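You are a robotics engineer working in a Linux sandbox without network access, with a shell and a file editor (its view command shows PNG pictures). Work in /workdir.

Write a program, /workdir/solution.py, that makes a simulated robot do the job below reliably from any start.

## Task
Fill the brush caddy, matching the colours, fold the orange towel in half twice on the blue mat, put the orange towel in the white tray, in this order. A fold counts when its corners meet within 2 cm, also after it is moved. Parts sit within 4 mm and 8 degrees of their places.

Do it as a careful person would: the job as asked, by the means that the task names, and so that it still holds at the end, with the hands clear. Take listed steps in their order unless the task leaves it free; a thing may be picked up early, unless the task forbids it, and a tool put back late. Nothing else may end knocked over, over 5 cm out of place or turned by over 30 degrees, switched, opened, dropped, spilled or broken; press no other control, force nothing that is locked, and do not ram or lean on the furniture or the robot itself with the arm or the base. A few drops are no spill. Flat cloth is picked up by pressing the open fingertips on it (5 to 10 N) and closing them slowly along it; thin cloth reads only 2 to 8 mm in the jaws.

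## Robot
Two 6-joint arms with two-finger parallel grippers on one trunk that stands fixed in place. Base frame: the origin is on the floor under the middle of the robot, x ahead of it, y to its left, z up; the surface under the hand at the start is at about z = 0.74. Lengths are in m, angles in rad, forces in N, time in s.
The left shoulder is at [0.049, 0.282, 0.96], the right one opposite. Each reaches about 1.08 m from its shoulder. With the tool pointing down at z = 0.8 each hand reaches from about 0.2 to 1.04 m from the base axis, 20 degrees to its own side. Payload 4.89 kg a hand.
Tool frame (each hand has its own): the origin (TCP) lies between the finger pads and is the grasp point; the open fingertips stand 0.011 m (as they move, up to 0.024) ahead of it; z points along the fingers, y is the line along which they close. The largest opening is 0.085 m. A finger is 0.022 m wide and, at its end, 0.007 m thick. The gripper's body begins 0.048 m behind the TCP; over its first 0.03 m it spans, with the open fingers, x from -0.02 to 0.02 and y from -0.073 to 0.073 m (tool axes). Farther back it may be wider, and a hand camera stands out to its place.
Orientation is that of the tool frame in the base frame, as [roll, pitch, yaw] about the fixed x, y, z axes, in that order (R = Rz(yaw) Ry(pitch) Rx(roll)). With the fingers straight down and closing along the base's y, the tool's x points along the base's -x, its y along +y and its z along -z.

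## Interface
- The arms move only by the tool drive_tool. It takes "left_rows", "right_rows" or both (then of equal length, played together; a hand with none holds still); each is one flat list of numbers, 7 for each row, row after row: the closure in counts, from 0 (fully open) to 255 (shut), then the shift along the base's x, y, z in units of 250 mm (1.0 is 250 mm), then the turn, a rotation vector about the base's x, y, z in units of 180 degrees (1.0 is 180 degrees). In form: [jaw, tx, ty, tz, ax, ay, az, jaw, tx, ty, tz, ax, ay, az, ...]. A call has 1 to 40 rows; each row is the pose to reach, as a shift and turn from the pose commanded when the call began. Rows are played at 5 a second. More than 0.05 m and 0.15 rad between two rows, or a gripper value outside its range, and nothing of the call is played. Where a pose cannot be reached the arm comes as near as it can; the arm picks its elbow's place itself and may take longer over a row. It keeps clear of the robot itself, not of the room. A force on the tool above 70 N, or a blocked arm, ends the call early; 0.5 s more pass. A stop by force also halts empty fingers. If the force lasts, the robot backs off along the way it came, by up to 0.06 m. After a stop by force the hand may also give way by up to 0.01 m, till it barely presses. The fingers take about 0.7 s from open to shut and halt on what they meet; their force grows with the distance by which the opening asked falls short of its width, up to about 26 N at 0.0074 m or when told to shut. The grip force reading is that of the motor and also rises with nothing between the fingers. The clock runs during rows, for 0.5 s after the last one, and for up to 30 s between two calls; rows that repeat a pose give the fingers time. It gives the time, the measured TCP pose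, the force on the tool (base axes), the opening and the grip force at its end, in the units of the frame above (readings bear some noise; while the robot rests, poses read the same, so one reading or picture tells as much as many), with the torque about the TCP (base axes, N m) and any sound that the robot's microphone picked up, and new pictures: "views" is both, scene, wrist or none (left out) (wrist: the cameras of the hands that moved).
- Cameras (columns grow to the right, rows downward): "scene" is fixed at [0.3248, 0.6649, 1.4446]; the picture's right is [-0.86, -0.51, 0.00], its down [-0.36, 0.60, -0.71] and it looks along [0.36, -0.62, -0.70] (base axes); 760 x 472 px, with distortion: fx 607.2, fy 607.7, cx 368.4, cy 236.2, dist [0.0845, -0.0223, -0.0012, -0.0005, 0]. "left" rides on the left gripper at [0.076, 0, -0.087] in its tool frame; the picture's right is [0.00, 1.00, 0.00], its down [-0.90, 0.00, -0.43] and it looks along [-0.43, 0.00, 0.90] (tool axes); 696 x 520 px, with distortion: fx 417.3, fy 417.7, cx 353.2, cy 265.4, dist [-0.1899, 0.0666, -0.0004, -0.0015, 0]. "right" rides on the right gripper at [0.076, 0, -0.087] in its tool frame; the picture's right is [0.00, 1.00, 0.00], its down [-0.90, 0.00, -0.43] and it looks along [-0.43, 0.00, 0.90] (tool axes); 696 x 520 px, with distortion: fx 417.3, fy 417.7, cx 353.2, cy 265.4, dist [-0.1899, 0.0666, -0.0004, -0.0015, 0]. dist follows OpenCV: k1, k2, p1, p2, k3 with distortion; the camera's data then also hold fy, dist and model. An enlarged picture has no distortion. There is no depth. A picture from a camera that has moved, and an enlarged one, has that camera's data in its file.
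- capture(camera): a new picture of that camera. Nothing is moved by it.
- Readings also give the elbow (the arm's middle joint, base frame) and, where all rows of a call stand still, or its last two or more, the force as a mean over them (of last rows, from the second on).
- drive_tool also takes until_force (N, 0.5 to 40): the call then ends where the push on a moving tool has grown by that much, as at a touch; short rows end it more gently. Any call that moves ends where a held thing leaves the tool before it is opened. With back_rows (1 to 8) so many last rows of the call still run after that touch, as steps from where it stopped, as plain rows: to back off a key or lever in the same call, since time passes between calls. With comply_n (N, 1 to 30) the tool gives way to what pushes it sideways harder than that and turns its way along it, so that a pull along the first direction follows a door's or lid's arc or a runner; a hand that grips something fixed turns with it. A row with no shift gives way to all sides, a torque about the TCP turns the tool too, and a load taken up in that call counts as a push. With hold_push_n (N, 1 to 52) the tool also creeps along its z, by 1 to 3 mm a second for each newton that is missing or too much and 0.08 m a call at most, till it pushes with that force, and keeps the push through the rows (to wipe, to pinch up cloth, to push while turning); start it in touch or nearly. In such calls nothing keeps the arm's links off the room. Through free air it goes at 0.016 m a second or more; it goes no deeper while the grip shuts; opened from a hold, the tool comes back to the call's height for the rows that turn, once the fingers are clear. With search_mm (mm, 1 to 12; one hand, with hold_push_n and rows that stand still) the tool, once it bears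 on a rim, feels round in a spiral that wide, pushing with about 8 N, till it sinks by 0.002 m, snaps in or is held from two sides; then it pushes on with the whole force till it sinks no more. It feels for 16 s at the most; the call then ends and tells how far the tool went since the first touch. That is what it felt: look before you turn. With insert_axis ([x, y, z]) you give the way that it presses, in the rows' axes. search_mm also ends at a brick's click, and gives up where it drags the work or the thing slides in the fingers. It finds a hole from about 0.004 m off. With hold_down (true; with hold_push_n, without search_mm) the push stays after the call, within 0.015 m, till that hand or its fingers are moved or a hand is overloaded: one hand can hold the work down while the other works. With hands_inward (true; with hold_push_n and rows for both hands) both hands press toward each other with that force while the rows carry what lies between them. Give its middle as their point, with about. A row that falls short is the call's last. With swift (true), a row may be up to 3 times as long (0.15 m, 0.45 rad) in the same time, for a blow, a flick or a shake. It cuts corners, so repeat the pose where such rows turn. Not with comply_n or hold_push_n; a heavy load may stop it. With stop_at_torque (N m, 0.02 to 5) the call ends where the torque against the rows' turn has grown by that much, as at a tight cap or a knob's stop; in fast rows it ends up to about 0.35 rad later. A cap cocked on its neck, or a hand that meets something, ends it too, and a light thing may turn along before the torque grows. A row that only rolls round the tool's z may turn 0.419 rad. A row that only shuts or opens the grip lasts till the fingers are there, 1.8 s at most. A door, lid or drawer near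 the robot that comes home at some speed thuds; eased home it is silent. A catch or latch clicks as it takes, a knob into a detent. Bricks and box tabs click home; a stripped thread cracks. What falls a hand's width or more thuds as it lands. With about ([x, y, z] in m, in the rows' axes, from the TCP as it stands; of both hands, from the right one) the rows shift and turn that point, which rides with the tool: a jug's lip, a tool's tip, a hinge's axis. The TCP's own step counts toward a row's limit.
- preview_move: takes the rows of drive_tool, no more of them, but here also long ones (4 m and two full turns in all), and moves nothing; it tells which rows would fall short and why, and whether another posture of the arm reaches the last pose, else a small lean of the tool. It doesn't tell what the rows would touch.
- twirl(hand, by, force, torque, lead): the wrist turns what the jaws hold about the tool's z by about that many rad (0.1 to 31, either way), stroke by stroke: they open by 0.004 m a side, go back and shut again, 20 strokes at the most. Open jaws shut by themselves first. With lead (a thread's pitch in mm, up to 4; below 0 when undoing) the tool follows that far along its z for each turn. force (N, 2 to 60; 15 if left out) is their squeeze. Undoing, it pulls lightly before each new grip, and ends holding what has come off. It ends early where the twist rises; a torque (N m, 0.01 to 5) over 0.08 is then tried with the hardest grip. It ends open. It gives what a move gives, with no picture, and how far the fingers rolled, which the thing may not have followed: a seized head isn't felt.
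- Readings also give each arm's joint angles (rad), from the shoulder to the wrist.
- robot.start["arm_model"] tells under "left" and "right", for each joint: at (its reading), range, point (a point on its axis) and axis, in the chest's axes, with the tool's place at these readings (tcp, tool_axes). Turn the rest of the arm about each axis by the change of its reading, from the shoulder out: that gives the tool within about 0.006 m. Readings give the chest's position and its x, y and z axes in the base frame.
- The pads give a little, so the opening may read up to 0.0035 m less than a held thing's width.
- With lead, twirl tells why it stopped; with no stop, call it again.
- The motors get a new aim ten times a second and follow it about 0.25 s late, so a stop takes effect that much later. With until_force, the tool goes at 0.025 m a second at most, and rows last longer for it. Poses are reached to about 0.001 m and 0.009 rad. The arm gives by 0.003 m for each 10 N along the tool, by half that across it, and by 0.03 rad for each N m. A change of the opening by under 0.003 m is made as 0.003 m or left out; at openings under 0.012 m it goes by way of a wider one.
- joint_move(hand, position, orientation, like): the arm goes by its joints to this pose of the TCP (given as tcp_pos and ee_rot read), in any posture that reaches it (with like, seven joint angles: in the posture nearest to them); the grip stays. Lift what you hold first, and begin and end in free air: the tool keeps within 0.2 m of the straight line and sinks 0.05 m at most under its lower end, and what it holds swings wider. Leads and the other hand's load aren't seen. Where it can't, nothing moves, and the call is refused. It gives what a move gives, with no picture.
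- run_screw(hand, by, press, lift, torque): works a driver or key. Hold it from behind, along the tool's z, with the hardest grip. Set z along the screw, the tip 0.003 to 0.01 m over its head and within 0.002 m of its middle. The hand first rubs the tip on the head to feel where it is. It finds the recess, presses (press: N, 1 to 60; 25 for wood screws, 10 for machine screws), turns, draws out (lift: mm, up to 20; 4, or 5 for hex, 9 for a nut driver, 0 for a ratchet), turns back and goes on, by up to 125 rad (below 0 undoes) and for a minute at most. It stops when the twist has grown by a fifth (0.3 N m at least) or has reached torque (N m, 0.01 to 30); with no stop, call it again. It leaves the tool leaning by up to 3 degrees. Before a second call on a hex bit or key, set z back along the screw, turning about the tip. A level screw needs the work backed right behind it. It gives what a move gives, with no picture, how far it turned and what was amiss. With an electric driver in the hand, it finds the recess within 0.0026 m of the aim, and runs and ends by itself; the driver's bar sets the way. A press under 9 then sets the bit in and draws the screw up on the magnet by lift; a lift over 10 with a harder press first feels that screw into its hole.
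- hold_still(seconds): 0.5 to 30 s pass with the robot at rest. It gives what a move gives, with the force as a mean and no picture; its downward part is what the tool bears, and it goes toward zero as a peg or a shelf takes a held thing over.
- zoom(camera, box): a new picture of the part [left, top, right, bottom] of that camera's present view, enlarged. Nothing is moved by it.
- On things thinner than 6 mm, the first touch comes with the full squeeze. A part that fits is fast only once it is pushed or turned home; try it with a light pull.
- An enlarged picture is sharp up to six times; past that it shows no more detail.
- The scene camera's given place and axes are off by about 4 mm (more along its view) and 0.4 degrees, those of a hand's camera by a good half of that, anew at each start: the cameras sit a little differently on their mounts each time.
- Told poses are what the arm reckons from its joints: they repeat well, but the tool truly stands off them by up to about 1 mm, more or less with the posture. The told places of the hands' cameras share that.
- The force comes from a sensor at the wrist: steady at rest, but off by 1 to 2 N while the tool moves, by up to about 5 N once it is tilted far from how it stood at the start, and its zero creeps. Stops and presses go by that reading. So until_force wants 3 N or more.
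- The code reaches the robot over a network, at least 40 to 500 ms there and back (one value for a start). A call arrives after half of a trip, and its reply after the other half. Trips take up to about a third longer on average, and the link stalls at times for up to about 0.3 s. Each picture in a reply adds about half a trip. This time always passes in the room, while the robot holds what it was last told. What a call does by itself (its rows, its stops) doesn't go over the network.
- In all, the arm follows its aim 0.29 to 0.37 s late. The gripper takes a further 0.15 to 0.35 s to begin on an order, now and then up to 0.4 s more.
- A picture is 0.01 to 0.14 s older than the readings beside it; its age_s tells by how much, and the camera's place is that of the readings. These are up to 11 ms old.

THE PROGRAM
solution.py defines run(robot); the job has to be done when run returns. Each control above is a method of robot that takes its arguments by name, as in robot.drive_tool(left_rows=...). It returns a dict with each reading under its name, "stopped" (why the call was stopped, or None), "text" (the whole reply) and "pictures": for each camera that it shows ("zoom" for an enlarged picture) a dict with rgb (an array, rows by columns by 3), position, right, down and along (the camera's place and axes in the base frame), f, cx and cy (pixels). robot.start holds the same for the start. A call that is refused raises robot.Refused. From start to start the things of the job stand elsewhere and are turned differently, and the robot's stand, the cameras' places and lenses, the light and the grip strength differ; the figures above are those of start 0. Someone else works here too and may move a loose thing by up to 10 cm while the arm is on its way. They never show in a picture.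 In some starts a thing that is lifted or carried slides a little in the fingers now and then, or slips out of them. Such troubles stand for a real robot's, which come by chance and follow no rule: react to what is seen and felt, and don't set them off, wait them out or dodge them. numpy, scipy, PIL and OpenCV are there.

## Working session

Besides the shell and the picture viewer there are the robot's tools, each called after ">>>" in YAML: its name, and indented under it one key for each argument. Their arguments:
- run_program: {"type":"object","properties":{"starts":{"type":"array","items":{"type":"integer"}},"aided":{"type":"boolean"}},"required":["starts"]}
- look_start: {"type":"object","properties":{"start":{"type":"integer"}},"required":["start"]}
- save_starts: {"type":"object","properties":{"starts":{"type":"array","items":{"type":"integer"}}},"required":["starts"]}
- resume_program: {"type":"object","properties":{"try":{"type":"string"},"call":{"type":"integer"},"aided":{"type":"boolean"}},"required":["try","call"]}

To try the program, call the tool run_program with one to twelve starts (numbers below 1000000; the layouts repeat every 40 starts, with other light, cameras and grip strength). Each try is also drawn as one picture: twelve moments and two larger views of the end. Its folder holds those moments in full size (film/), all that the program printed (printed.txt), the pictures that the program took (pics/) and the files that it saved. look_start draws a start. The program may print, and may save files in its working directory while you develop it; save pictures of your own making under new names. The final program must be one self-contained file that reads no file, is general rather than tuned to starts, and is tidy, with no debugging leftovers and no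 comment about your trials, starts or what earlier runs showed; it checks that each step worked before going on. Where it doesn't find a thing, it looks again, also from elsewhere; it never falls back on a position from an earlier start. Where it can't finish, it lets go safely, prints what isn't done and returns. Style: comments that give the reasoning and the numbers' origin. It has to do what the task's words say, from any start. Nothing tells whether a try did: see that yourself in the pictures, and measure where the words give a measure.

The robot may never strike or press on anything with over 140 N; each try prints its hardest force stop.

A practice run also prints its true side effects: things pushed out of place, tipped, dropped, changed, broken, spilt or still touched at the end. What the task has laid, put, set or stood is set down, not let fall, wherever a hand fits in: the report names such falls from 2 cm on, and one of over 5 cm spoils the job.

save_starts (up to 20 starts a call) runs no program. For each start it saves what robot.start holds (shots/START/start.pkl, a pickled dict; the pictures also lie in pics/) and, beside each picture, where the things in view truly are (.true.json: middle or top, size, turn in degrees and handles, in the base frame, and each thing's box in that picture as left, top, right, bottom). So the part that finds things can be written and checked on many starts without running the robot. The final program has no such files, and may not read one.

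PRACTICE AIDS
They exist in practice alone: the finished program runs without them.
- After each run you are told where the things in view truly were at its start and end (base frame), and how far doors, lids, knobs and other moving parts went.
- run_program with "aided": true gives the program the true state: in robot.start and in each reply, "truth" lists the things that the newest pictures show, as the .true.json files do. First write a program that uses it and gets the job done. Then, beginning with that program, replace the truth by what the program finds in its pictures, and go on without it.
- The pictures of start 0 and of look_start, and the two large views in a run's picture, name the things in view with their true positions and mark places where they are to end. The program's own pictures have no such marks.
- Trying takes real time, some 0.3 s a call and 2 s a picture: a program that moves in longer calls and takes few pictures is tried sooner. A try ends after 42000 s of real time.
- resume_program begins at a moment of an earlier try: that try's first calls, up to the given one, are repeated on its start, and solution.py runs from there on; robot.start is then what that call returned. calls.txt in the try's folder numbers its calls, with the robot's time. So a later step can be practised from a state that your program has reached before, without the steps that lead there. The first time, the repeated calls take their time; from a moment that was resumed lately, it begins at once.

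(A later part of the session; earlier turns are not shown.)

```bash
cd /workdir && sed -n 295,430p src/f_towel.py
```

```text
        for hand in HANDS:
            for lean in np.arange(0, 0.45, 0.1):
                leg[hand] = self.held_at(hand, [self.near + ahead, self.line + left + SIGN[hand] * half],
                                         z, yaws[hand], (0, SIGN[hand] * lean))
                if self.clearance(leg[hand], 0.03) > 0.012:
                    break
        return leg

    def together(self, *legs, **options):
        self.rig.move({hand: [(leg[hand], None) for leg in legs] for hand in HANDS}, **options)
        self.check_holding(*HANDS)

    def smooth_out(self, inward, plies=1):
        """Open while stroking outward just over the cloth, so that the pleat comes undone."""
        paths, opening = {}, Pinch.WAYS[1][0]

        def stroke(hand, out, rise=0.003):
            tips = at_height(self.tips(hand)[:2] - out * inward[hand], TABLE + plies * PLY + rise)
            now = self.rig.pose(hand)
            return self.rig.reaching(hand, tips, now.yaw, now.lean, tip_ahead(opening))

        for hand in inward:
            out = 0.01
            while out < 0.065 and self.clearance(stroke(hand, out + 0.01), opening) > 0.008:
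                out += 0.01
            paths[hand] = [(pose, opening) for pose in (
                stroke(hand, min(out, opening / 2)), stroke(hand, out), stroke(hand, out, 0.05))]
        self.rig.move(paths, speed=0.06, roughly=True)
        self.rise(*inward)

    def press_on(self, xy, opening):
        """Set the right hand's open fingertips lightly on the towel here. Gives their height."""
        def tips(z):
            return self.rig.reaching("right", at_height(xy, z), ahead=tip_ahead(opening))

        self.rig.go("right", tips(TABLE + 0.13), tips(TABLE + 0.07), opening=opening, rest=1)
        self.rig.go("right", tips(TABLE + 0.002), speed=0.015, until_force=3)
        return self.rig.pose("right").point(tip_ahead(opening))[2]

    def shove(self, outline, shift):
        """Slide the towel. Pressed in its middle it moves as a whole, as the mat is smooth."""
        tips = at_height(outline.core + shift, self.press_on(outline.core, 0.07))
        self.rig.go("right", self.rig.reaching("right", tips, ahead=tip_ahead(0.07)),
                    speed=0.05, rest=1)
        self.rise("right")
        self.middle = outline.middle + shift

    def shift_for(self, outline, pinches):
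        """How far the towel has to slide to give the hands room for these pinches; or None."""
        def room(shift):
            return min(self.room(hand, pinch, shift) for hand, pinch in pinches.items())

        def free(shift):
            rim = outline.xy[::10] + shift
            return min(self.caddy.gap(rim).min(), self.tray.gap(rim).min(),
                       MAT_HALF + 0.03 - np.abs(rim - self.mat).max())

        if room((0, 0)) > 0.008:
            return np.zeros(2)
        shifts = Grid(self.mat - outline.middle, 0.135, 0.015).xy.reshape(-1, 2)
        shift = max(shifts, key=lambda shift: min(room(shift), 0.025) + 2 * min(free(shift), 0.01)
                    - 0.02 * np.linalg.norm(shift) - 0.04 * (room(shift) < 0.012))
        return shift if room(shift) > 0.01 and self.tray.gap(outline.middle) > 0.02 else None

    def make_room(self, outline, pinches):
        """Gives whether the hands have room for these pinches. If not, moves the towel."""
        shift = self.shift_for(outline, pinches)
        if shift is None:
            self.hang_out(outline)
        elif shift.any():
            self.shove(outline, shift)
        return shift is not None and not shift.any()

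    def let_go(self):
        """After a mishap: set down what is still held, and free both hands."""
        rig = self.rig
        holding = [hand for hand in HANDS if self.holding(hand)]
        for hand in HANDS:
            if hand not in holding:
                rig.go(hand, opening=max(rig.opening(hand), 0.04), roughly=True)
                self.rise(hand)
                rig.go(hand, self.park(hand), roughly=True)
        if not holding:
            return
        tips = {hand: self.tips(hand) for hand in holding}
        middle = np.mean(list(tips.values()), 0)
        if middle[2] > TABLE + 0.14 and not self.folds:
            # Cloth that hangs is drawn from far to near as it comes down, so that it lands spread.
            self.middle = np.array([self.near + 0.15, self.line])
            rig.move({hand: [(self.held_at(hand, tips[hand][:2] - middle[:2] + [self.near + ahead, self.line],
                                           z, rig.pose(hand).yaw), None)
                             for ahead, z in ((0.25, min(middle[2], 1.1)), (0.04, TABLE + 0.03))]
                      for hand in holding}, speed=0.1, roughly=True)
        low = TABLE + 0.014 + self.folds * PLY
        rig.move({hand: [(rig.pose(hand).shifted((low - self.tips(hand)[2]) * UP), None)]
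                  for hand in holding}, speed=0.05, until_force=8, roughly=True)
        rig.move({hand: [(None, 0.045)] for hand in holding}, rest=1, roughly=True)
        self.rise(*holding)

    # ------------------------------------------------------------ spreading

    def holds(self, outline):
        """The holds by which the towel may be spread, the most promising first."""
        corners, ranked = outline.corners(), []
        guesses = sum(not hold.sure for hold in self.spreads)
        for first, last in itertools.permutations(corners + outline.straights(), 2):
            if max(first.score, last.score) < 0.4:
                continue
            # True corners may lie close together. Any other place has to be far enough from the
            # corner for both hands; then the corner's other edge hangs free and lands in the open.
            hold, way = Hold(first, last), (last.index - first.index) % len(outline.xy)
            legs = [min(*place.lengths, 0.05) for place in (first, last)]
            # One of the two has to lie well open, to be still free when the other is lifted.
            if ((0.1 if hold.true > 0.2 else 0.285) < hold.apart < SIDE + 0.02 and max(legs) > 0.033
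                    and hold.turn < 1.9 and len(self.spreads) < 5 and (hold.sure or guesses < 2)):
                passed = sum(corner.score for corner in corners
                             if 0 < (corner.index - first.index) % len(outline.xy) < way)
                ranked.append((hold.true + 0.3 * (first.score + last.score) + 15 * sum(legs)
                               - 0.2 * hold.turn - 0.2 * hold.far - passed
                               - 3 * max(0.001 * way - SIDE, 0), hold))
        return [hold for _, hold in sorted(ranked, key=lambda trial: -trial[0])]

    def aside(self, hand, hold):
        """Where the corner that is taken first waits, so that the other hand has room."""
        stays, pinch = hold.corners[other(hand)].xy, hold.pinches[other(hand)].pose
        between, taken = hold.corners[hand].xy - stays, hold.pinches[hand].pose
        apart = np.clip(hold.apart - 0.03, 0.22, 0.25)
        for toward in (0.0, 0.5, 1.0, 2.0):     # along the edge if it can, else more to its side
            xy = stays + apart * unit(unit(between) + [0, toward * SIGN[hand]])
            pose = self.held_at(hand, xy, TABLE + 0.09, taken.yaw)
            look = self.facing(other(hand), stays, 0.25, pinch.yaw)
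            if self.clearance(pose, 0.02) > 0.015 and self.rig.can({
                    hand: [(taken, None)] + [(pose, None)] * 3,
                    other(hand): [(self.park(other(hand)), None)] * 2 + [(look, None), (pinch, None)]}):
                return pose
        return None
```

```bash
cd /workdir && cat src/a_base.py src/b_rig.py src/g_run.py
```

```text
"""Fill the brush caddy, fold the orange towel twice on the mat, put it in the tray.

Everything is found with the two wrist cameras. Lengths are in m, angles in rad,
places in the base frame.
"""
import itertools

import cv2
import numpy as np
from scipy import ndimage, optimize, spatial
from scipy.spatial.transform import Rotation

HANDS = ("left", "right")
SIGN = {"left": 1, "right": -1}     # of y on each hand's side
TABLE = 0.74        # height of the table; mat and table are flush
OPEN = 0.085        # largest opening of the jaws
UP = np.array([0.0, 0.0, 1.0])


class Failed(Exception):
    """A step did not work; the text says what was seen or felt."""


# ---------------------------------------------------------------- geometry

def unit(v):
    v = np.asarray(v, float)
    return v / np.maximum(np.linalg.norm(v, axis=-1, keepdims=True), 1e-9)


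def heading(angle):
    return np.stack([np.cos(angle), np.sin(angle)], -1)


def bearing(v):
    return float(np.arctan2(v[1], v[0]))


def left_of(v):
    v = np.asarray(v, float)
    return np.stack([-v[..., 1], v[..., 0]], -1)


def turned(v, angle):
    return np.cos(angle) * v + np.sin(angle) * left_of(v)


def wrap(angle, about=0.0):
    """The same angle, within half a turn of `about`."""
    return (angle - about + np.pi) % (2 * np.pi) - np.pi + about


def at_height(xy, z):
    xy = np.asarray(xy, float)[..., :2]
    z = np.asarray(z, float)
    shape = np.broadcast_shapes(xy.shape[:-1], z.shape)
    return np.concatenate([np.broadcast_to(xy, shape + (2,)),
                           np.broadcast_to(z, shape)[..., None]], -1)


def distance(a, b):
    """Distance as seen from above."""
    return np.linalg.norm(np.asarray(a)[..., :2] - np.asarray(b)[..., :2], axis=-1)


def ramp(x, zero, one):
    """A soft threshold: 0 at `zero`, 1 at `one`."""
    return np.clip((x - zero) / (one - zero), 0, 1)


def tip_ahead(opening):
    """How far the fingertips stand ahead of the TCP (felt on the table at these openings)."""
    return float(np.interp(opening, [0, 0.025, 0.045, 0.065, OPEN],
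                           [0.0245, 0.024, 0.0221, 0.018, 0.0113]))


class Pose:
    """A TCP place with the fingers down, turned by `yaw`, then leant.

    At yaw 0 the jaws close along y and the camera is on the robot's side. The fingers point
    toward the level vector `lean`, whose length is the angle. With `ahead`, `pos` is the
    place of the point that far along the fingers instead of the TCP's.
    """

    def __init__(self, pos, yaw=0.0, lean=(0.0, 0.0), ahead=0.0):
        self.yaw = float(yaw)
        self.lean = np.array(lean, float)
        turn = Rotation.from_rotvec([self.lean[1], -self.lean[0], 0])
        turn = turn * Rotation.from_rotvec(UP * yaw)
        self.rot = turn.as_matrix() @ np.diag([-1.0, 1.0, -1.0])
        self.pos = np.array(pos, float) - ahead * self.rot[:, 2]

    @staticmethod
    def of(pos, rot, near_yaw):
        fingers = rot[:, 2]
        lean = unit(fingers[:2]) * np.arccos(np.clip(-fingers[2], -1, 1))
        across = Rotation.from_rotvec([-lean[1], lean[0], 0]).apply(rot[:, 1])
        return Pose(pos, wrap(bearing(across) - np.pi / 2, near_yaw), lean)

    def point(self, ahead):
        return self.pos + ahead * self.rot[:, 2]

    def shifted(self, by):
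        return Pose(self.pos + by, self.yaw, self.lean)

    def toward(self, other, part):
        return Pose(self.pos + part * (other.pos - self.pos),
                    self.yaw + part * (other.yaw - self.yaw),
                    self.lean + part * (other.lean - self.lean))


def climb(score, start, steps, rounds=4):
    """Hill climbing on a grid that is halved `rounds` times. Gives the best place and score."""
    best, steps = np.array(start, float), np.array(steps, float)
    top = score(best)
    for _ in range(rounds):
        for _ in range(12):
            trials = [best + sign * step for step in np.diag(steps) for sign in (-1, 1)]
            values = [score(trial) for trial in trials]
            if max(values) <= top:
                break
            best, top = trials[int(np.argmax(values))], max(values)
        steps = steps / 2
    return best, top


# ---------------------------------------------------------------- pictures

# Hue (degrees), its tolerance and the least saturation of each colour after white balance,
# measured on the things themselves under many lights.
COLOURS = {
    "red": (2, 11, 0.28), "yellow": (46, 7, 0.46), "green": (130, 26, 0.18),
    "teal": (185, 15, 0.2), "purple": (274, 26, 0.2),
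    "wood": (34, 8, 0.25), "blue": (213, 12, 0.35), "orange": (20, 16, 0.5),
}


def white_balance(rgb):
    """The camera's colour cast, taken from the grey table that fills most of a first picture."""
    pixels = rgb[::4, ::4].reshape(-1, 3).astype(float) + 1
    cast = np.ones(3)
    for greyness in (0.3, 0.15, 0.08):
        even = pixels / cast
        grey = (even.min(1) > (1 - greyness) * even.max(1)) & (even.max(1) > 50)
        if grey.sum() > 200:
            cast = np.median(pixels[grey] / pixels[grey].mean(1, keepdims=True), 0)
    return cast


def finger_boxes(opening):
    """Boxes (tool axes: low corner, high corner) round the finger on the tool's +y side."""
    half, tip = opening / 2, tip_ahead(opening)
    return [((-0.011, half, tip - 0.04), (0.011, half + 0.008, tip)),
            ((-0.011, half, tip - 0.05), (0.011, half + 0.015, tip - 0.018)),
            ((-0.018, max(half - 0.012, 0), tip - 0.075), (0.018, half + 0.03, tip - 0.043))]


class View:
    """One picture of a wrist camera, with the means to look up places of the room in it."""

    def __init__(self, picture, tool, opening, cast, shift):
        self.tool = tool
        self.origin = np.array(picture["position"]) + tool.rot @ shift
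        self.axes = np.array([picture["right"], picture["down"], picture["along"]])
        self.focal = np.array([picture["f"], picture["fy"]])
        self.centre = np.array([picture["cx"], picture["cy"]])
        self.dist = np.array(picture["dist"], float)
        self.rgb = (picture["rgb"] / cast).astype(np.float32)
        soft = cv2.GaussianBlur(self.rgb, (0, 0), 0.8)
        self.hue, self.sat, self.val = cv2.split(cv2.cvtColor(soft, cv2.COLOR_RGB2HSV))
        # In logarithms an edge is as strong in a shadow as in the light; the 8 tames the grain.
        self.log = np.log(soft + 8)
        self.free = np.ones(self.hue.shape, np.float32)
        for (low, high), side in itertools.product(finger_boxes(opening), (1, -1)):
            corners = np.array(list(itertools.product(*zip(low, high)))) * [1, side, 1]
            self.hide(tool.pos + corners @ tool.rot.T, 6)

    def hide(self, points, rim=0):
        """Leave out what lies in or behind the hull of these points, and `rim` pixels more."""
        pixels = self.project(points)
        hull = cv2.convexHull(pixels.round().astype(np.int32))
        if np.abs(pixels).max() < 5000:
            cv2.fillConvexPoly(self.free, hull, 0)
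            cv2.polylines(self.free, [hull], True, 0, 2 * rim + 1)

    def project(self, points):
        seen = (np.asarray(points, float) - self.origin) @ self.axes.T
        flat = seen[..., :2] / np.maximum(seen[..., 2:], 1e-3)
        x, y = flat[..., 0], flat[..., 1]
        r2 = np.minimum(x * x + y * y, 2.0)     # the lens formula holds only inside the picture
        k1, k2, p1, p2, k3 = self.dist
        radial = 1 + r2 * (k1 + r2 * (k2 + r2 * k3))
        skew = np.stack([2 * p1 * x * y + p2 * (r2 + 2 * x * x),
                         2 * p2 * x * y + p1 * (r2 + 2 * y * y)], -1)
        bent = flat * radial[..., None] + skew * (r2 < 2.0)[..., None]
        return np.clip(bent * self.focal + self.centre, -1e4, 1e4)

    def sample(self, image, points):
        """The values of `image` where these places of the room appear; 0 outside the picture."""
        pixels = self.project(points)
        rows, cols = pixels[..., 1].ravel(), pixels[..., 0].ravel()
        layers = image.reshape(image.shape[:2] + (-1,))
        values = [ndimage.map_coordinates(layers[..., k], [rows, cols], order=1)
                  for k in range(layers.shape[2])]
        return np.stack(values, -1).reshape(pixels.shape[:-1] + image.shape[2:])

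    def colour(self, name):
        """For each pixel, from 0 to 1, how well it has this colour."""
        if name in ("black", "dark"):
            grey = self.val[(self.sat < 0.15) & (self.free > 0)]
            share = self.val / (np.percentile(grey, 70) if grey.size > 500 else np.median(self.val))
            has = ramp(share, 0.5, 0.25) * ramp(self.sat, 0.45, 0.3)
            return (has if name == "black" else ramp(share, 0.35, 0.2)).astype(np.float32)
        hue, tolerance, least = COLOURS[name]
        off = np.abs((self.hue - hue + 180) % 360 - 180)
        return ramp(off, 1.25 * tolerance, 0.75 * tolerance) * ramp(self.sat, 0.7 * least, least)

    def edge(self, points, normals):
        """Strength of the colour step across an outline, at each of its points (0 to 1)."""
        pixel = np.linalg.norm(points - self.origin, axis=-1, keepdims=True) / self.focal[0]
        sides = np.stack([points + normals * pixel, points - normals * pixel])
        outer, inner = self.sample(self.log, sides)
        step = np.linalg.norm(outer - inner, axis=-1)
        return step / (step + 0.4) * self.sample(self.free, sides).min(0)


class Grid:
    """A square of the table as seen from above; rows run along x, columns along y."""

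    def __init__(self, centre, half, step):
        self.step = step
        ticks = np.arange(-round(half / step), round(half / step) + 1) * step
        self.xy = np.stack(np.meshgrid(ticks, ticks, indexing="ij"), -1) + centre[:2]

    def best(self, score):
        index = np.unravel_index(np.argmax(score), score.shape)
        return self.xy[index], float(score[index])

    def match(self, image, template):
        """The mean of image times template, with the template's middle on each cell."""
        kernel = (template / np.abs(template).sum()).astype(np.float32)
        return cv2.filter2D(image.astype(np.float32), -1, kernel, borderType=cv2.BORDER_CONSTANT)


def camera_shift(view):
    """How far (tool axes) the camera truly stands off its told place, and how sure that is.

    The told place is off by up to 4 mm, more than a hole's play. The open fingers are always
    in view, dark against the table, so their outline is slid to where the picture has it.
    """
    # Corners of a pad's outline, fitted to many pictures, and each side's outward direction.
    front, back, tip, inner, outer = 0.0086, -0.0108, 0.0118, 0.0426, 0.0507
    sides = np.array([((front, inner, tip), (front, outer, tip), (1, 0, 1)),
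                      ((front, inner, tip), (back, inner, tip), (0, -1, 1)),
                      ((back, inner, tip), (back, inner, tip - 0.036), (-1, -1, 0)),
                      ((front, outer, tip), (front, outer, tip - 0.012), (1, 1, 0))])
    sides = np.concatenate([sides, sides * [1, -1, 1]]) @ view.tool.rot.T
    part = np.linspace(0.15, 0.85, 8)[:, None, None]
    points = view.tool.pos + sides[:, 0] + part * (sides[:, 1] - sides[:, 0])
    rays = unit(points - view.origin)
    normals = unit(sides[:, 2] - rays * np.sum(sides[:, 2] * rays, -1, keepdims=True))
    brightness = view.log.mean(2)

    def score(shift, width):
        moved = points - view.tool.rot @ shift
        both = np.stack([moved + width * normals, moved - width * normals])
        outside, inside = view.sample(brightness, both)
        return np.clip(outside - inside, 0, 1.2).mean()

    coarse = itertools.product(np.arange(-0.006, 0.0061, 0.0015), repeat=3)
    shift = max(coarse, key=lambda trial: score(trial, 0.001))
    shift, _ = climb(lambda trial: score(trial, 0.0007), shift, [0.0007] * 3, 2)
    return climb(lambda trial: score(trial, 0.0003), shift, [0.0004] * 3, 4)


# ---------------------------------------------------------------- the robot

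WRIST = 0.242       # from the TCP back to the wrist's middle, by the arm model


def hand_points(opening):
    """Points all over the fingers, the gripper's body and the camera, in tool axes."""
    boxes = finger_boxes(opening) + [((-0.02, 0, -0.08), (0.02, 0.073, -0.048)),
                                     ((-0.04, 0, -0.2), (0.04, 0.04, -0.08)),
                                     ((0.05, 0, -0.11), (0.1, 0.03, -0.075))]
    points = np.concatenate([
        list(itertools.product(*(np.linspace(a, b, min(2 + int((b - a) / 0.006), 8))
                                 for a, b in zip(low, high)))) for low, high in boxes])
    return np.concatenate([points, points * [1, -1, 1]])


def hands_gap(states):
    """The gap between the two hands, each given as pose and opening; 3 cm at most."""
    if distance(*(pose.pos for pose, _ in states)) > 0.35:
        return 0.03
    one, two = (pose.pos + hand_points(opening)[::3] @ pose.rot.T for pose, opening in states)
    return min(spatial.KDTree(one).query(two, distance_upper_bound=0.03)[0].min(), 0.03)


class Rig:
    """The two arms: moves along poses, reads the hands and takes calibrated pictures."""

    def __init__(self, robot):
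        self.robot = robot
        self.reading = robot.start
        # The x that a raised wrist must not pass, and the y that no wrist may pass to the right.
        self.far_limit, self.right_limit = np.inf, -np.inf
        self.asked, self.axis, self.cast, self.shift, self.sure = {}, {}, {}, {}, {}
        for hand in HANDS:
            self.asked[hand] = self.opening(hand) if self.opening(hand) > 0.012 else 0.0
            first_joint = robot.start["arm_model"][hand]["point"][0]
            self.axis[hand] = np.add(robot.start["chest position"], first_joint)
            self.cast[hand] = white_balance(robot.start["pictures"][hand]["rgb"])
            self.shift[hand], self.sure[hand] = np.zeros(3), 0.0

    def pose(self, hand):
        rot = Rotation.from_euler("xyz", self.reading[hand + "_ee_rot"]).as_matrix()
        joints = self.reading[hand + "_joint angles"]
        # The last joint less the first is about the yaw with its whole turns; the arms are mirrored.
        return Pose.of(self.reading[hand + "_tcp_pos"], rot, SIGN[hand] * (joints[6] - joints[0]))

    def opening(self, hand):
        return self.reading[hand + "_grip_width"]

    def force(self, hand):
        return np.array(self.reading[hand + "_contact_force"])

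    def outward(self, hand, xy):
        return unit(np.asarray(xy)[:2] - self.axis[hand][:2])

    def spare_reach(self, hand, pose):
        """How much farther the arm could stretch at this pose. Lengths are the arm model's."""
        wrist = pose.point(-WRIST)
        out = self.outward(hand, wrist)
        pitch = np.arctan2(pose.rot[:2, 2] @ out, -pose.rot[2, 2])
        level = np.sqrt(max(distance(wrist, self.axis[hand]) ** 2 - 0.127 ** 2, 0))
        rise = wrist[2] - self.axis[hand][2]
        return 0.817 - np.hypot(level - 0.1 * np.cos(pitch), rise - 0.1 * np.sin(pitch))

    def spare_fold(self, hand, pose):
        """How much nearer the wrist could come before the arm meets its own shoulder."""
        wrist = pose.point(-WRIST)
        return distance(wrist, self.axis[hand]) - np.interp(wrist[2], [1.0, 1.3], [0.27, 0.21])

    def fits(self, hand, pose):
        wrist = pose.point(-WRIST)
        return (self.spare_reach(hand, pose) > 0.012 and self.spare_fold(hand, pose) > 0.008
                and (wrist[0] < self.far_limit or wrist[2] < 1.2))

    def reaching(self, hand, pos, yaw=0.0, lean=(0.0, 0.0), ahead=0.0):
        """This pose, leant as far as the arm needs to get there and to keep within its limits."""
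        most = np.arcsin(np.clip((pos[1] - self.right_limit) / (WRIST + ahead), -0.7, 1))
        lean = np.minimum(lean, [np.inf, most])
        far_off = distance(Pose(pos, yaw, lean, ahead).point(-WRIST), self.axis[hand]) > 0.4
        outward = self.outward(hand, pos) * (1 if far_off else -1)
        for more in np.arange(0, 1.0, 0.025):
            pose = Pose(pos, yaw, lean + more * outward, ahead)
            if self.fits(hand, pose):
                break
        return pose

    def view(self, hand):
        """The picture of the last reply if it has one of this hand, else a new one."""
        picture = (self.reading.get("pictures") or {}).get(hand)
        if picture is None:
            picture = self.robot.capture(camera=hand)["pictures"][hand]
        state = picture, self.pose(hand), self.opening(hand), self.cast[hand]
        if self.opening(hand) > OPEN - 0.0005 and self.sure[hand] < 0.8:
            shift, sure = camera_shift(View(*state, np.zeros(3)))
            if sure > max(self.sure[hand], 0.5):
                self.shift[hand], self.sure[hand] = shift, sure
        return View(*state, self.shift[hand])

    def rows(self, paths, speed, turn, least=1):
        """Cut the legs into rows, each a pose and an opening for every hand, kept in step."""
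        now = {hand: (self.pose(hand), self.asked[hand]) for hand in paths}
        rows = []
        for leg in zip(*paths.values()):
            goal, count = {}, least
            for hand, (pose, opening) in zip(paths, leg):
                old, asked = now[hand]
                pose = pose or old
                goal[hand] = (pose, asked if opening is None else opening)
                angle = np.hypot(pose.yaw - old.yaw, np.linalg.norm(pose.lean - old.lean))
                seconds = max(np.linalg.norm(pose.pos - old.pos) / speed, angle / turn)
                count = max(count, int(np.ceil(5 * seconds - 1e-6)))
            for part in np.arange(1, count + 1) / count:
                rows.append({hand: (now[hand][0].toward(goal[hand][0], part),
                                    now[hand][1] + part * (goal[hand][1] - now[hand][1]))
                             for hand in paths})
            now = goal
        return rows

    def clear_rows(self, rows):
        """So many of the rows keep the hands apart. The robot's own guard leaves out the fingers."""
        now = {hand: (self.pose(hand), self.opening(hand)) for hand in HANDS}
        least = min(hands_gap(now.values()) - 0.003, 0.015)
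        return list(itertools.takewhile(lambda row: hands_gap({**now, **row}.values()) > least, rows))

    def can(self, paths):
        """Would the arms get along these paths, clear of the body and of each other?"""
        rows = self.rows(paths, speed=0.24, turn=0.7)
        if len(self.clear_rows(rows)) < len(rows):
            return False
        rows = self.rows(paths, speed=2.5, turn=5.0)
        try:
            reply = self.robot.preview_move(**{hand + "_rows": [
                number for row in rows for number in self.row(self.pose(hand), *row[hand])]
                for hand in paths})
        except self.robot.Refused:
            return False
        return "fall short" not in reply["text"]

    def move(self, paths, speed=0.24, turn=0.7, least=1, rest=0, roughly=False, **options):
        """Take each hand through its list of (pose, opening); None keeps either as it is.

        A leg takes `least` rows or more, and `rest` rows end the path. The top speeds are just
        under the 0.05 m and 0.15 rad that a row may have. A move by feel gives whether it was
        stopped; any other has to arrive, unless `roughly` will do.
        """
        wanted = self.rows(paths, speed, turn, least)
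        rows = self.clear_rows(wanted)
        if len(rows) < len(wanted) and not roughly:
            raise Failed("the hands would meet")
        rows += rows[-1:] * rest
        base = {hand: self.pose(hand) for hand in paths}
        by_feel = "until_force" in options or "hold_push_n" in options
        while rows:
            # A call has 40 rows at most; its turns stay under half a turn to be unambiguous.
            call = list(itertools.takewhile(
                lambda row: all(abs(row[hand][0].yaw - base[hand].yaw) < 2.5 for hand in paths),
                rows[:40]))
            rows = rows[len(call):]
            arguments = {key: value for key, value in options.items()
                         if key != "views" or not rows}
            for hand in paths:
                arguments[hand + "_rows"] = [
                    number for row in call for number in self.row(base[hand], *row[hand])]
            try:
                self.reading = self.robot.drive_tool(**arguments)
            except self.robot.Refused as refusal:
                raise Failed(f"a move was refused: {refusal}") from None
            for hand in paths:
                base[hand], self.asked[hand] = call[-1][hand]
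            short = max(np.linalg.norm(self.pose(hand).pos - base[hand].pos) for hand in paths)
            if self.reading["stopped"] or (short > 0.012 and not by_feel):
                if by_feel or roughly:
                    return True
                raise Failed(self.reading["stopped"] or "a hand didn't get where it was sent")
        return False

    @staticmethod
    def row(base, pose, opening):
        jaw = round(255 * (1 - min(opening, OPEN) / OPEN))
        turn = Rotation.from_matrix(pose.rot @ base.rot.T).as_rotvec()
        return [jaw, *map(float, (pose.pos - base.pos) / 0.25), *map(float, turn / np.pi)]

    def go(self, hand, *poses, opening=None, **options):
        """One hand through these poses; the opening changes on the first leg."""
        return self.move({hand: [(pose, opening) for pose in poses or [None]]}, **options)

    def look(self, hand, *poses, opening=None):
        """Go there, come to rest so that picture and pose agree, and take a picture."""
        self.go(hand, *poses, opening=opening, rest=1, roughly=True, views="wrist")
        return self.view(hand)




# ---------------------------------------------------------------- the whole job

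def look_for_mat(rig):
    """The mat's middle. Everything else is looked for from there."""
    mat, _ = find_mat([rig.view(hand) for hand in HANDS], np.array([0.62, -0.2]), 0.35)
    for off in ((-0.12, -0.22), (-0.15, -0.1), (-0.05, -0.2), (-0.2, -0.2)):
        view = rig.look("right", rig.reaching("right", at_height(mat + off, 1.1), 0.0, (-0.1, -0.1)),
                        opening=OPEN)
        before = mat
        mat, score = find_mat([view], mat, 0.15)
        if score > 0.3 and distance(mat, before) < 0.1:
            return mat
    raise Failed("the blue mat is not in sight")


def run(robot):
    rig = Rig(robot)
    to_do = ["fill the caddy", "fold the towel twice and put it in the tray"]
    try:
        mat = look_for_mat(rig)
        # A shelf hangs over the table 25 cm beyond the mat's middle and a wall stands 50 cm to
        # its right. The wrist and forearm reach up to 9 and 15 cm beyond the wrist's middle.
        rig.far_limit, rig.right_limit = mat[0] + 0.16, mat[1] - 0.3
        filling = CaddyJob(rig, mat)
        filling.run()
        del to_do[0]
        TowelJob(rig, mat, filling.caddy).run()
    except Failed as trouble:
        print(f"Gave up: {trouble}. Not done: {'; '.join(to_do)}.")
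    else:
        print("Done: the caddy is filled and the folded towel lies in the tray.")
```

```bash
cd /workdir && cat src/e_towelvision.py; cat dev/hooks.py dev/tail5.py dev/x11.py dev/x9.py
```

```text
# ---------------------------------------------------------------- seeing the towel and the tray

SIDE = 0.31     # of the square towel, measured lying flat
PLY = 0.006     # one layer of it lies this high
HEM = 0.0063    # width of the darker, redder band round its edge


class Outline:
    """The towel's rim as seen from above at height z: points 1 mm apart, anticlockwise."""

    def __init__(self, view, centre, z=TABLE + 0.005, half=0.3):
        self.view, self.z = view, z
        grid = Grid(centre, half, 0.001)
        places = at_height(grid.xy, z)
        # Red over blue, in logarithms, is about 1.2 on the towel, 0 on grey and -0.8 on the mat.
        warm = view.sample((view.log[..., 0] - view.log[..., 2]) * view.free, places)
        mask = cv2.morphologyEx(np.uint8(warm > 0.45), cv2.MORPH_OPEN, np.ones((3, 3)))
        rims = cv2.findContours(mask, cv2.RETR_EXTERNAL, cv2.CHAIN_APPROX_NONE)[0]
        rim = max(rims, key=cv2.contourArea, default=None)
        if rim is None or cv2.contourArea(rim) * grid.step ** 2 < 0.002:
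            raise Failed("the towel is not in sight")
        self.area = cv2.contourArea(rim) * grid.step ** 2
        xy = ndimage.gaussian_filter1d(grid.xy[rim[:, 0, 1], rim[:, 0, 0]], 1, 0, mode="wrap")
        if np.sum(left_of(xy) * np.roll(xy, -1, 0)) < 0:
            xy = xy[::-1]
        way = np.cumsum(distance(xy, np.roll(xy, 1, 0)))
        self.xy = np.stack([np.interp(np.arange(way[0], way[-1], 0.001), way, part)
                            for part in xy.T], -1)
        # Where a finger or the picture's border cuts it, the rim is not the towel's own.
        around = self.xy[:, None] + 0.004 * heading(np.arange(6) * np.pi / 3)
        self.seen = view.sample(view.free, at_height(around, z)).min(1) > 0.5
        self.seen &= np.abs(self.xy - centre[:2]).max(1) < half - 0.003
        self.middle = (self.xy.min(0) + self.xy.max(0)) / 2
        depth = ndimage.distance_transform_edt(cv2.drawContours(0 * mask, [rim], 0, 1, -1))
        self.core = np.average(grid.xy, (0, 1), np.dstack([depth ** 2] * 2))    # well on the cloth

    def rim(self, start, way, above=0.0):
        """Where this way leads from a place on the towel to its rim, if that lies `above` z."""
        ahead, aside = (self.xy - start) @ way, (self.xy - start) @ left_of(way)
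        there = self.seen & (ahead > 0) & (np.abs(aside) < 0.015)
        if there.sum() < 10:
            raise Failed("the towel's rim doesn't show where it should")
        xy, camera = start + np.median(ahead[there]) * way, self.view.origin
        return xy + (camera[:2] - xy) * above / (camera[2] - self.z)

    def tone(self, xy):
        """A mix of the colours that drops by 0.3 to 0.5 from cloth to hem."""
        return self.view.sample(self.view.log, at_height(xy, self.z)) @ [-1, 2, 0]

    def top_edge(self, start, way):
        """How far it is this way to the edge of the top ply, which is told by its hem."""
        along = np.arange(0, 0.09, 0.0005)
        across = np.linspace(-0.004, 0.004, 5)[:, None] * left_of(way)
        tone = self.tone(start + along[:, None, None] * way + across).mean(1)
        drop = tone[:-6] - tone[6:]
        first = np.argmax(drop > 0.18)      # grain and shadows give 0.1 at most
        return along[first + np.argmax(drop[first:first + 8]) + 3] + HEM

    def corners(self, slack=0.6):
        """The places where the rim turns by a right angle, give or take `slack`."""
        def on(steps):
            return np.roll(self.xy, -steps, 0)

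        back, forth = unit(on(-15) - on(-4)), unit(on(15) - on(4))
        angle = np.arctan2(np.sum(left_of(forth) * back, 1), np.sum(forth * back, 1))
        sharp = np.sum((on(-8) + on(8) - 2 * self.xy) * unit(back + forth), 1)
        sharp *= np.abs(angle - np.pi / 2) < slack
        peaks = (sharp == ndimage.maximum_filter1d(sharp, 21, mode="wrap")) & (sharp > 0.004)
        whole = ndimage.minimum_filter1d(self.seen, 25, mode="wrap")
        return [Corner(self, index) for index in np.nonzero(peaks & whole)[0]]

    def straights(self):
        """Places 2 cm apart where the rim runs straight."""
        sag = distance(np.roll(self.xy, 20, 0) + np.roll(self.xy, -20, 0), 2 * self.xy)
        good = ndimage.minimum_filter1d(self.seen & (sag < 0.008), 11, mode="wrap")
        return [Straight(self, index) for index in range(0, len(good), 20) if good[index]]


class Straight:
    """A place on a straight part of the rim. It stands in for a corner that is tucked under."""

    score, lengths = 0.0, (0.04, 0.04)

    def __init__(self, outline, index):
        self.index, self.xy = index, outline.xy[index]
        behind, ahead = outline.xy.take([index - 15, index + 15], 0, mode="wrap")
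        self.legs = [turned(unit(ahead - behind), angle) for angle in (0.75 * np.pi, 0.25 * np.pi)]


class Corner:
    """A corner of an outline. Its legs lead along the rim: clockwise, then anticlockwise."""

    def __init__(self, outline, index):
        self.index, self.legs, self.lengths, points = index, [], [], []
        for way in (-1, 1):
            rim = outline.xy.take(index + way * np.arange(4, 80), 0, mode="wrap")
            count = 12
            for _ in range(3):      # a line through the rim, as far as the rim keeps to it
                middle = rim[:min(count, 36)].mean(0)
                leg = unit(rim[min(count, 36) // 2:min(count, 36)].mean(0) - middle)
                off = np.abs((rim - middle) @ left_of(leg)) > 0.002
                count = max(np.argmax(np.append(off, True)), 8)
            points.append(middle)
            self.legs.append(leg)
            self.lengths.append(0.001 * (count + 4))
        back, forth = self.legs
        square = max(left_of(forth) @ back, 0.3)
        self.xy = points[0] + back * ((points[1] - points[0]) @ left_of(forth)) / square
        # A crease may look like a corner too. A true one is square and has a hem along both legs.
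        self.hem = min(hem_step(outline, self.xy, leg, way * left_of(leg), length)
                       for leg, way, length in zip(self.legs, (-1, 1), self.lengths))
        self.score = (ramp(abs(back @ forth), 0.5, 0.25) * ramp(self.hem, 0.01, 0.12)
                      * ramp(max(self.lengths), 0.024, 0.036))


def hem_step(outline, corner, leg, inward, length):
    """How plainly a hem runs along this leg: about 0.2 if one does, 0.03 at most if not.

    The hem is darker and redder than the cloth and ends sharply some 6 mm in, whereas the
    shading of a fold fades gradually.
    """
    along = np.linspace(0.011, np.clip(length - 0.003, 0.014, 0.03), 8)[:, None, None]
    tone = outline.tone(corner + along * leg + 0.001 * np.arange(14)[:, None] * inward).mean(0)
    return max(tone[mm + 2] - tone[mm - 2] - abs(tone[mm + 6] - tone[mm + 2])
               - max(tone[mm - 2] - tone[mm - 4], 0) for mm in range(4, 8))


def corner_near(corners, xy, within):
    """The likeliest corner within this distance of where one is expected."""
    near = [corner for corner in corners if distance(corner.xy, xy) < within]
    if not near:
        raise Failed("a corner of the towel is not where it should be")
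    return max(near, key=lambda corner: corner.score - 0.5 * distance(corner.xy, xy) / within)


class Sheet:
    """The rectangle round an outline. `away` (about along `yaw`) and `right` lead along it."""

    def __init__(self, outline, yaw=0.0):
        centre, _, angle = cv2.minAreaRect(np.float32(1000 * outline.xy))
        self.outline, self.centre = outline, np.array(centre) / 1000
        self.away = heading(yaw + wrap(4 * (np.radians(angle) - yaw)) / 4)
        self.right = -left_of(self.away)
        self.depth, self.width = (np.ptp(outline.xy @ side) for side in (self.away, self.right))
        self.fill = outline.area / (self.depth * self.width)

    def place(self, from_near, from_left):
        return (self.centre + (from_near - self.depth / 2) * self.away
                + (from_left - self.width / 2) * self.right)

    def has_size(self, folds):
        """Is it a rectangle of the size that so many folds give?"""
        depth, width = [(SIDE, SIDE), (SIDE / 2, SIDE), (SIDE / 2, SIDE / 2)][folds]
        return (-0.02 < self.depth - depth < 0.03 and -0.02 < self.width - width < 0.03
                and self.fill > 0.88)

    def corner_gap(self):
        """How far apart the four corners are, if it is a packet that is open at the near right."""
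        outline, ways = self.outline, [(-self.away, self.right), (self.right, -self.away)]
        top = self.place(0.015, self.width - 0.015)

        def inside(way, beside):
            return top - 0.04 * way - 0.018 * beside

        for way, beside in 2 * ways:
            top = top + (outline.top_edge(inside(way, beside), way) - 0.04) * way
        near, right = ((outline.rim(inside(way, beside), way, -PLY) - top) @ way
                       for way, beside in ways)
        # The lowest corner may be hidden, but it is on the same ply as the top one: what that has
        # more of the ply's length, less the 5 mm that the crease takes, it has less.
        crease = (top - outline.rim(top + 0.035 * self.away, -self.right, -1.5 * PLY)) @ self.right
        return np.hypot(near, np.ptp([0, right, SIDE - 0.005 - 2 * crease]))


# The tray, measured in pictures from above: a square with a thin white rim.
TRAY_HALF = 0.1155      # to the middle of the rim
TRAY_RIM = TABLE + 0.03
TRAY_FLOOR = TABLE + 0.004


class Tray:
    """Where the tray stands."""

    def __init__(self, xy, yaw):
        self.xy, self.yaw = np.array(xy), float(yaw)

    def gap(self, xy):
        """How far outside the rim these places lie (below 0: inside)."""
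        along = heading(self.yaw)
        return np.maximum(abs((xy - self.xy) @ along), abs((xy - self.xy) @ left_of(along))) - TRAY_HALF

    def rim_score(self, view):
        """How much of the rim shows as a line that is brighter than both its sides (0 to 1)."""
        out = heading(self.yaw + np.arange(4) * np.pi / 2)[:, None]
        rim = self.xy + TRAY_HALF * (out + np.linspace(-0.85, 0.85, 30)[:, None] * left_of(out))
        points = at_height([rim, rim + 0.005 * out, rim - 0.005 * out], TRAY_RIM)
        on, outside, inside = view.sample(view.log, points).mean(-1)
        shown = view.sample(view.free * (view.sat < 0.3), points).min(0)
        return (ramp(on - np.maximum(outside, inside), 0, 0.15) * shown).sum() / max(shown.sum(), 50)


def find_tray(view, near, reach):
    """The tray within `reach` of `near` and how well its rim fits, from 0 to 1."""
    grid = Grid(near, reach + TRAY_HALF, 0.0015)
    places = at_height(grid.xy, TRAY_RIM)
    bright = view.sample(view.log.mean(2), places)
    shown = ndimage.minimum_filter(view.sample(view.free * (view.sat < 0.3), places), 7)
    ridge = np.max([bright - np.maximum(np.roll(bright, 3, axis), np.roll(bright, -3, axis))
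                    for axis in (0, 1)], 0)
    trials, cells = [], Grid(np.zeros(2), 1.3 * TRAY_HALF, grid.step).xy
    for yaw in np.radians(np.arange(-30, 31, 2)):
        template = 1.0 * (np.abs(Tray((0, 0), yaw).gap(cells)) < 0.0025)
        xy, score = grid.best(grid.match(ramp(ridge, 0, 0.15) * shown, template))
        trials.append((score, *xy, yaw))
    place, score = climb(lambda place: Tray(place[:2], place[2]).rim_score(view),
                         max(trials)[1:], [0.002, 0.002, 0.02], 3)
    return Tray(place[:2], place[2]), score


import pickle, traceback
np.set_printoptions(precision=3, suppress=True, linewidth=200)
LOG=[]; MOVES=[]; LIMIT=99
def _wrap():
    ov=Rig.view; om=Rig.move
    def tag(): return '/'.join(f.name for f in traceback.extract_stack()[-6:-2] if f.name not in ('run','_run_code','<module>','look','go','together','<dictcomp>','<listcomp>'))
    def view(s,h):
        v=ov(s,h); r=s.reading
        if h in (r.get('pictures') or {}) and not (LOG and LOG[-1][1]==h and LOG[-1][2]['time_s']==r['time_s']):
            LOG.append((tag(),h,{k:(x if k!='pictures' else {h:dict(x[h],rgb=cv2.imencode('.jpg',x[h]['rgb'],[cv2.IMWRITE_JPEG_QUALITY,97,cv2.IMWRITE_JPEG_SAMPLING_FACTOR,cv2.IMWRITE_JPEG_SAMPLING_FACTOR_444])[1])}) for k,x in r.items() if k!='text'},s.cast[h],s.shift[h]))
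        return v
    def move(s,paths,*a,**k):
        out=om(s,paths,*a,**k)
        MOVES.append((tag(),{h:p[-1][0] and p[-1][0].pos for h,p in paths.items()},{k:x for k,x in s.reading.items() if k not in('pictures',)}))
        return out
    Rig.view=view; Rig.move=move
_wrap()
def truth_of(rig,name,r=None):
    tr=(r or rig.reading).get('truth') or []
    for t in (tr['things'] if isinstance(tr,dict) else tr):
        if t['name']==name.replace('brush','dauber brush') or t['name']==name: return t
def save():
    pickle.dump(LOG,open('log.pkl','wb')); pickle.dump(MOVES,open('moves.pkl','wb'))
def towel_job(robot):
    rig=Rig(robot); r=robot.capture(camera='scene')
    c=truth_of(rig,'brush caddy',r); mat=np.array(truth_of(rig,'blue mat',r)['top'][:2])
    return TowelJob(rig,mat,Caddy(c['centre'][:2],np.radians(c['yaw'])))
def own(rig): return np.array(truth_of(rig,'orange towel')['own_corners'])
def resumed(robot,folds):
    st=dict(robot.start)
    st['arm_model']={h:{'point':[[.06,SIGN[h]*.42,0]]} for h in HANDS}
    st['pictures']={h:robot.capture(camera=h)['pictures'][h] for h in HANDS}
    robot.start=st
    job=towel_job(robot); job.folds=folds; job.rig.far_limit=job.mat[0]+.16; job.rig.right_limit=job.mat[1]-.3
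    job.middle=np.array(truth_of(job.rig,'orange towel',robot.capture(camera='right'))['centre'][:2])
    return job
def describe(job):
    t=truth_of(job.rig,'orange towel')
    if not t: return 'unseen'
    oc=np.array(t['own_corners'])[:,:2]; P=lambda v:'(%d,%d)'%tuple((v*1000).round())
    if job.folds==1:
        z=np.array(t['own_corners'])[:,2]; o=np.argsort(-oc[:,1]); L=sorted(o[:2],key=lambda i:z[i]); R=sorted(o[2:],key=lambda i:z[i])
        return 'f1 '+P(oc[L[1]]-oc[L[0]])+P(oc[R[1]]-oc[R[0]])
    if job.folds==2:
        d=oc-oc.mean(0)
        if job.carried: d=left_of(d)
        return 'f2 %s max %.0f'%(''.join(map(P,d)),1000*distance(oc[:,None],oc[None]).max())
    return 'open %s'%t['lies_open']
def report(job):
    o=job.survey(); h=Sheet(o)
    print('t%.0f %s | %.0fx%.0f %.2f'%(job.rig.reading['time_s'],describe(job),h.depth*1000,h.width*1000,h.fill)); return h
SHOTS=[]
def observe(job,xy,frm,far=.26,tilt=1.15):
    """left camera looks at xy from level direction frm"""
    rig=job.rig; d=-unit(frm); yaw=wrap(bearing(d)); lean=tilt-.1
    p=Pose([0,0,0],yaw,lean*d); look=p.rot@np.array([-.1,0,.995]); cam=at_height(xy,TABLE+.03)-far*look
    # camera is below the tool when it leans away from it: keep it off the table
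    p=Pose(cam-p.rot@np.array([.076,0,-.087]),yaw,lean*d)
    rig.go('left',p.shifted(.12*UP),p,opening=OPEN,roughly=True); job.obs=at_height(xy,TABLE+.03)
def shot(job,label,at=None,half=.075):
    rig=job.rig; pic=rig.robot.capture(camera='left')['pictures']['left']
    v=View(pic,rig.pose('left'),OPEN,np.ones(3),np.zeros(3)); at=job.obs if at is None else at
    c=v.project(at); r=half*417/np.linalg.norm(at-v.origin)
    im=cv2.getRectSubPix(np.ascontiguousarray(pic['rgb'][...,::-1]),(int(2*r),int(1.6*r)),tuple(map(float,c)))
    im=cv2.resize(im[::-1,::-1].copy(),(400,320),interpolation=cv2.INTER_CUBIC); cv2.putText(im,label,(4,16),0,.5,(255,255,255)); SHOTS.append(im)
    ims=SHOTS+[im*0]*(-len(SHOTS)%4)
    cv2.imwrite('shots.png',np.vstack([np.hstack(ims[i:i+4]) for i in range(0,len(ims),4)]))
import os
def variant():
    """next free ticket; shared between resumed runs"""
    for k in range(200):
        try: os.close(os.open('/workdir/dev/tick/%d'%k,os.O_CREAT|os.O_EXCL)); return k
        except FileExistsError: pass
def frame(job,sheet):
    oc=own(job.rig)[:,:2]; oc=oc-oc.mean(0); return 1000*np.stack([oc@sheet.away,-oc@sheet.right],1)
_sv=TowelJob.survey; N=[0]; LIMIT=30
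def sv(s):
    o=_sv(s); h=Sheet(o,-np.pi/2*s.carried); N[0]+=1
    d=describe(s)
    print('t%.0f %s'%(s.rig.reading['time_s'],d)+(' est %.0f'%(1e3*h.corner_gap()) if s.folds==2 and h.has_size(2) else '' if s.folds and h.has_size(s.folds) else ' %.0fx%.0f %.2f'%(h.depth*1000,h.width*1000,h.fill)),end=' | ')
    if N[0]>LIMIT: raise KeyboardInterrupt
    return o
TowelJob.survey=sv
def nm(s,c):
    oc=own(s.rig); return '%d%s'%(distance(oc,c.xy).argmin(),'' if distance(oc,c.xy).min()<.012 else '?')
_sp=TowelJob.spread
def sp(s,hold,first,aside):
    print('spread',*[nm(s,c) if isinstance(c,Corner) else 'X' for c in hold.corners.values()],'far' if hold.far else '',end=' '); return _sp(s,hold,first,aside)
TowelJob.spread=sp
_sh=TowelJob.shove
def sh(s,o,shift):
    print('shove',np.round(shift,2),end=' '); return _sh(s,o,shift)
TowelJob.shove=sh
_ho=TowelJob.hang_out
def ho(s,o,c=None):
    print('hang',c and nm(s,c),end=' '); return _ho(s,o,c)
TowelJob.hang_out=ho
_pl=TowelJob.peel
def pl(s,h,p,u):
    r=_pl(s,h,p,u); print('peel%d%s'%(u,'+' if r else '-'),end=' '); return r
TowelJob.peel=pl
_run=run
def run(robot):
    try: _run(robot)
    except KeyboardInterrupt: print('limit')
    finally: save()
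# one forced redo from the tray
LIMIT=45
_in=TowelJob.is_neat; ONCE=[]
def neat(s,sheet):
    if s.carried and not ONCE: ONCE.append(1); print('FORCED',end=' '); return False
    return _in(s,sheet)
TowelJob.is_neat=neat
# cycles: packet -> give up -> spread -> fold -> fold
LIMIT=26
_in=TowelJob.is_neat
def neat(s,sheet):
    if s.folds==2 and s.refolds<4: print(); return False
    return _in(s,sheet)
TowelJob.is_neat=neat
def run(robot):
    job=resumed(robot,2)
    try: job.run()
    except KeyboardInterrupt: print('limit')
    finally: save()
```

```bash
cd /workdir && cat dev/s30.py; ls | head -50; ls -d */0[56][0-9]_* 2>/dev/null | head -5; diff src_bak4/f_towel.py src/f_towel.py | grep -n -i -E "0\.0085|0\.008 \*|HALF - 0\.00|CREASE|0\.0105"
```

```text
import re,glob,sys,numpy as np
np.set_printoptions(precision=2,suppress=True,linewidth=200)
R=[]
for pat in sys.argv[1:]:
  for run in sorted(glob.glob('runs/'+pat+'*')):
    t=open(run+'/printed.txt').read()
    m=re.findall(r'f1 \((\S+),(\S+)\)\((\S+),(\S+)\)',t); n=re.findall(r'f2 ((?:\(-?\d+,-?\d+\)){4})',t)
    if not m or not n: continue
    a=np.array(m[-1],float); P=lambda s:np.array(re.findall(r'-?\d+',s),float).reshape(4,2)
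    b,c=P(n[0]),P(n[-1]); sp=re.findall(r'spread (\S+) (\S+)',t)
    if sp[-1]!=('1','2'): continue
    R.append([*a,*(b[0]-b[1]),*(b[0]-b[3]),*(b[2]-b[3]),*(c[0]-c[1]),*(c[0]-c[3]),*(c[2]-c[3]),np.linalg.norm(c[:,None]-c[None],axis=2).max()])
    print(run[5:],np.array(R[-1]).round().astype(int))
R=np.array(R); R=R[R[:,-1]<40]; print(R.mean(0)); print(R.std(0))
A=np.c_[R[:,:4],np.ones(len(R))]
for k in (4,5,10,11):
    c=np.linalg.lstsq(A,R[:,k],rcond=None)[0]; print(k,c,np.std(R[:,k]-A@c).round(1))
dev
pics
runs
shots
solution.py
src
src_bak1
src_bak2
src_bak3
src_bak4
start0
view
runs/050_start53
runs/051_start44
runs/052_start53
runs/053_start58
runs/054_start53
2:< CREASE = SIDE / 2 + 0.0035
4:> CREASE = SIDE / 2 + 0.002
310:<             middle = (lower[0] + lower[1]) / 2 + ahead * left_of(right) + 0.008 * right
312:>             middle = (lower[0] + lower[1]) / 2 + ahead * left_of(right) + 0.0105 * right
314:<         self.together(over(lower, 0.042, 0.045), over(lower, HELD + 0.003, 0.016, HALF - 0.006), speed=0.08)
316:>         self.together(over(lower, 0.042, 0.045), over(lower, HELD + 0.003, 0.016, HALF - 0.005), speed=0.08)
```

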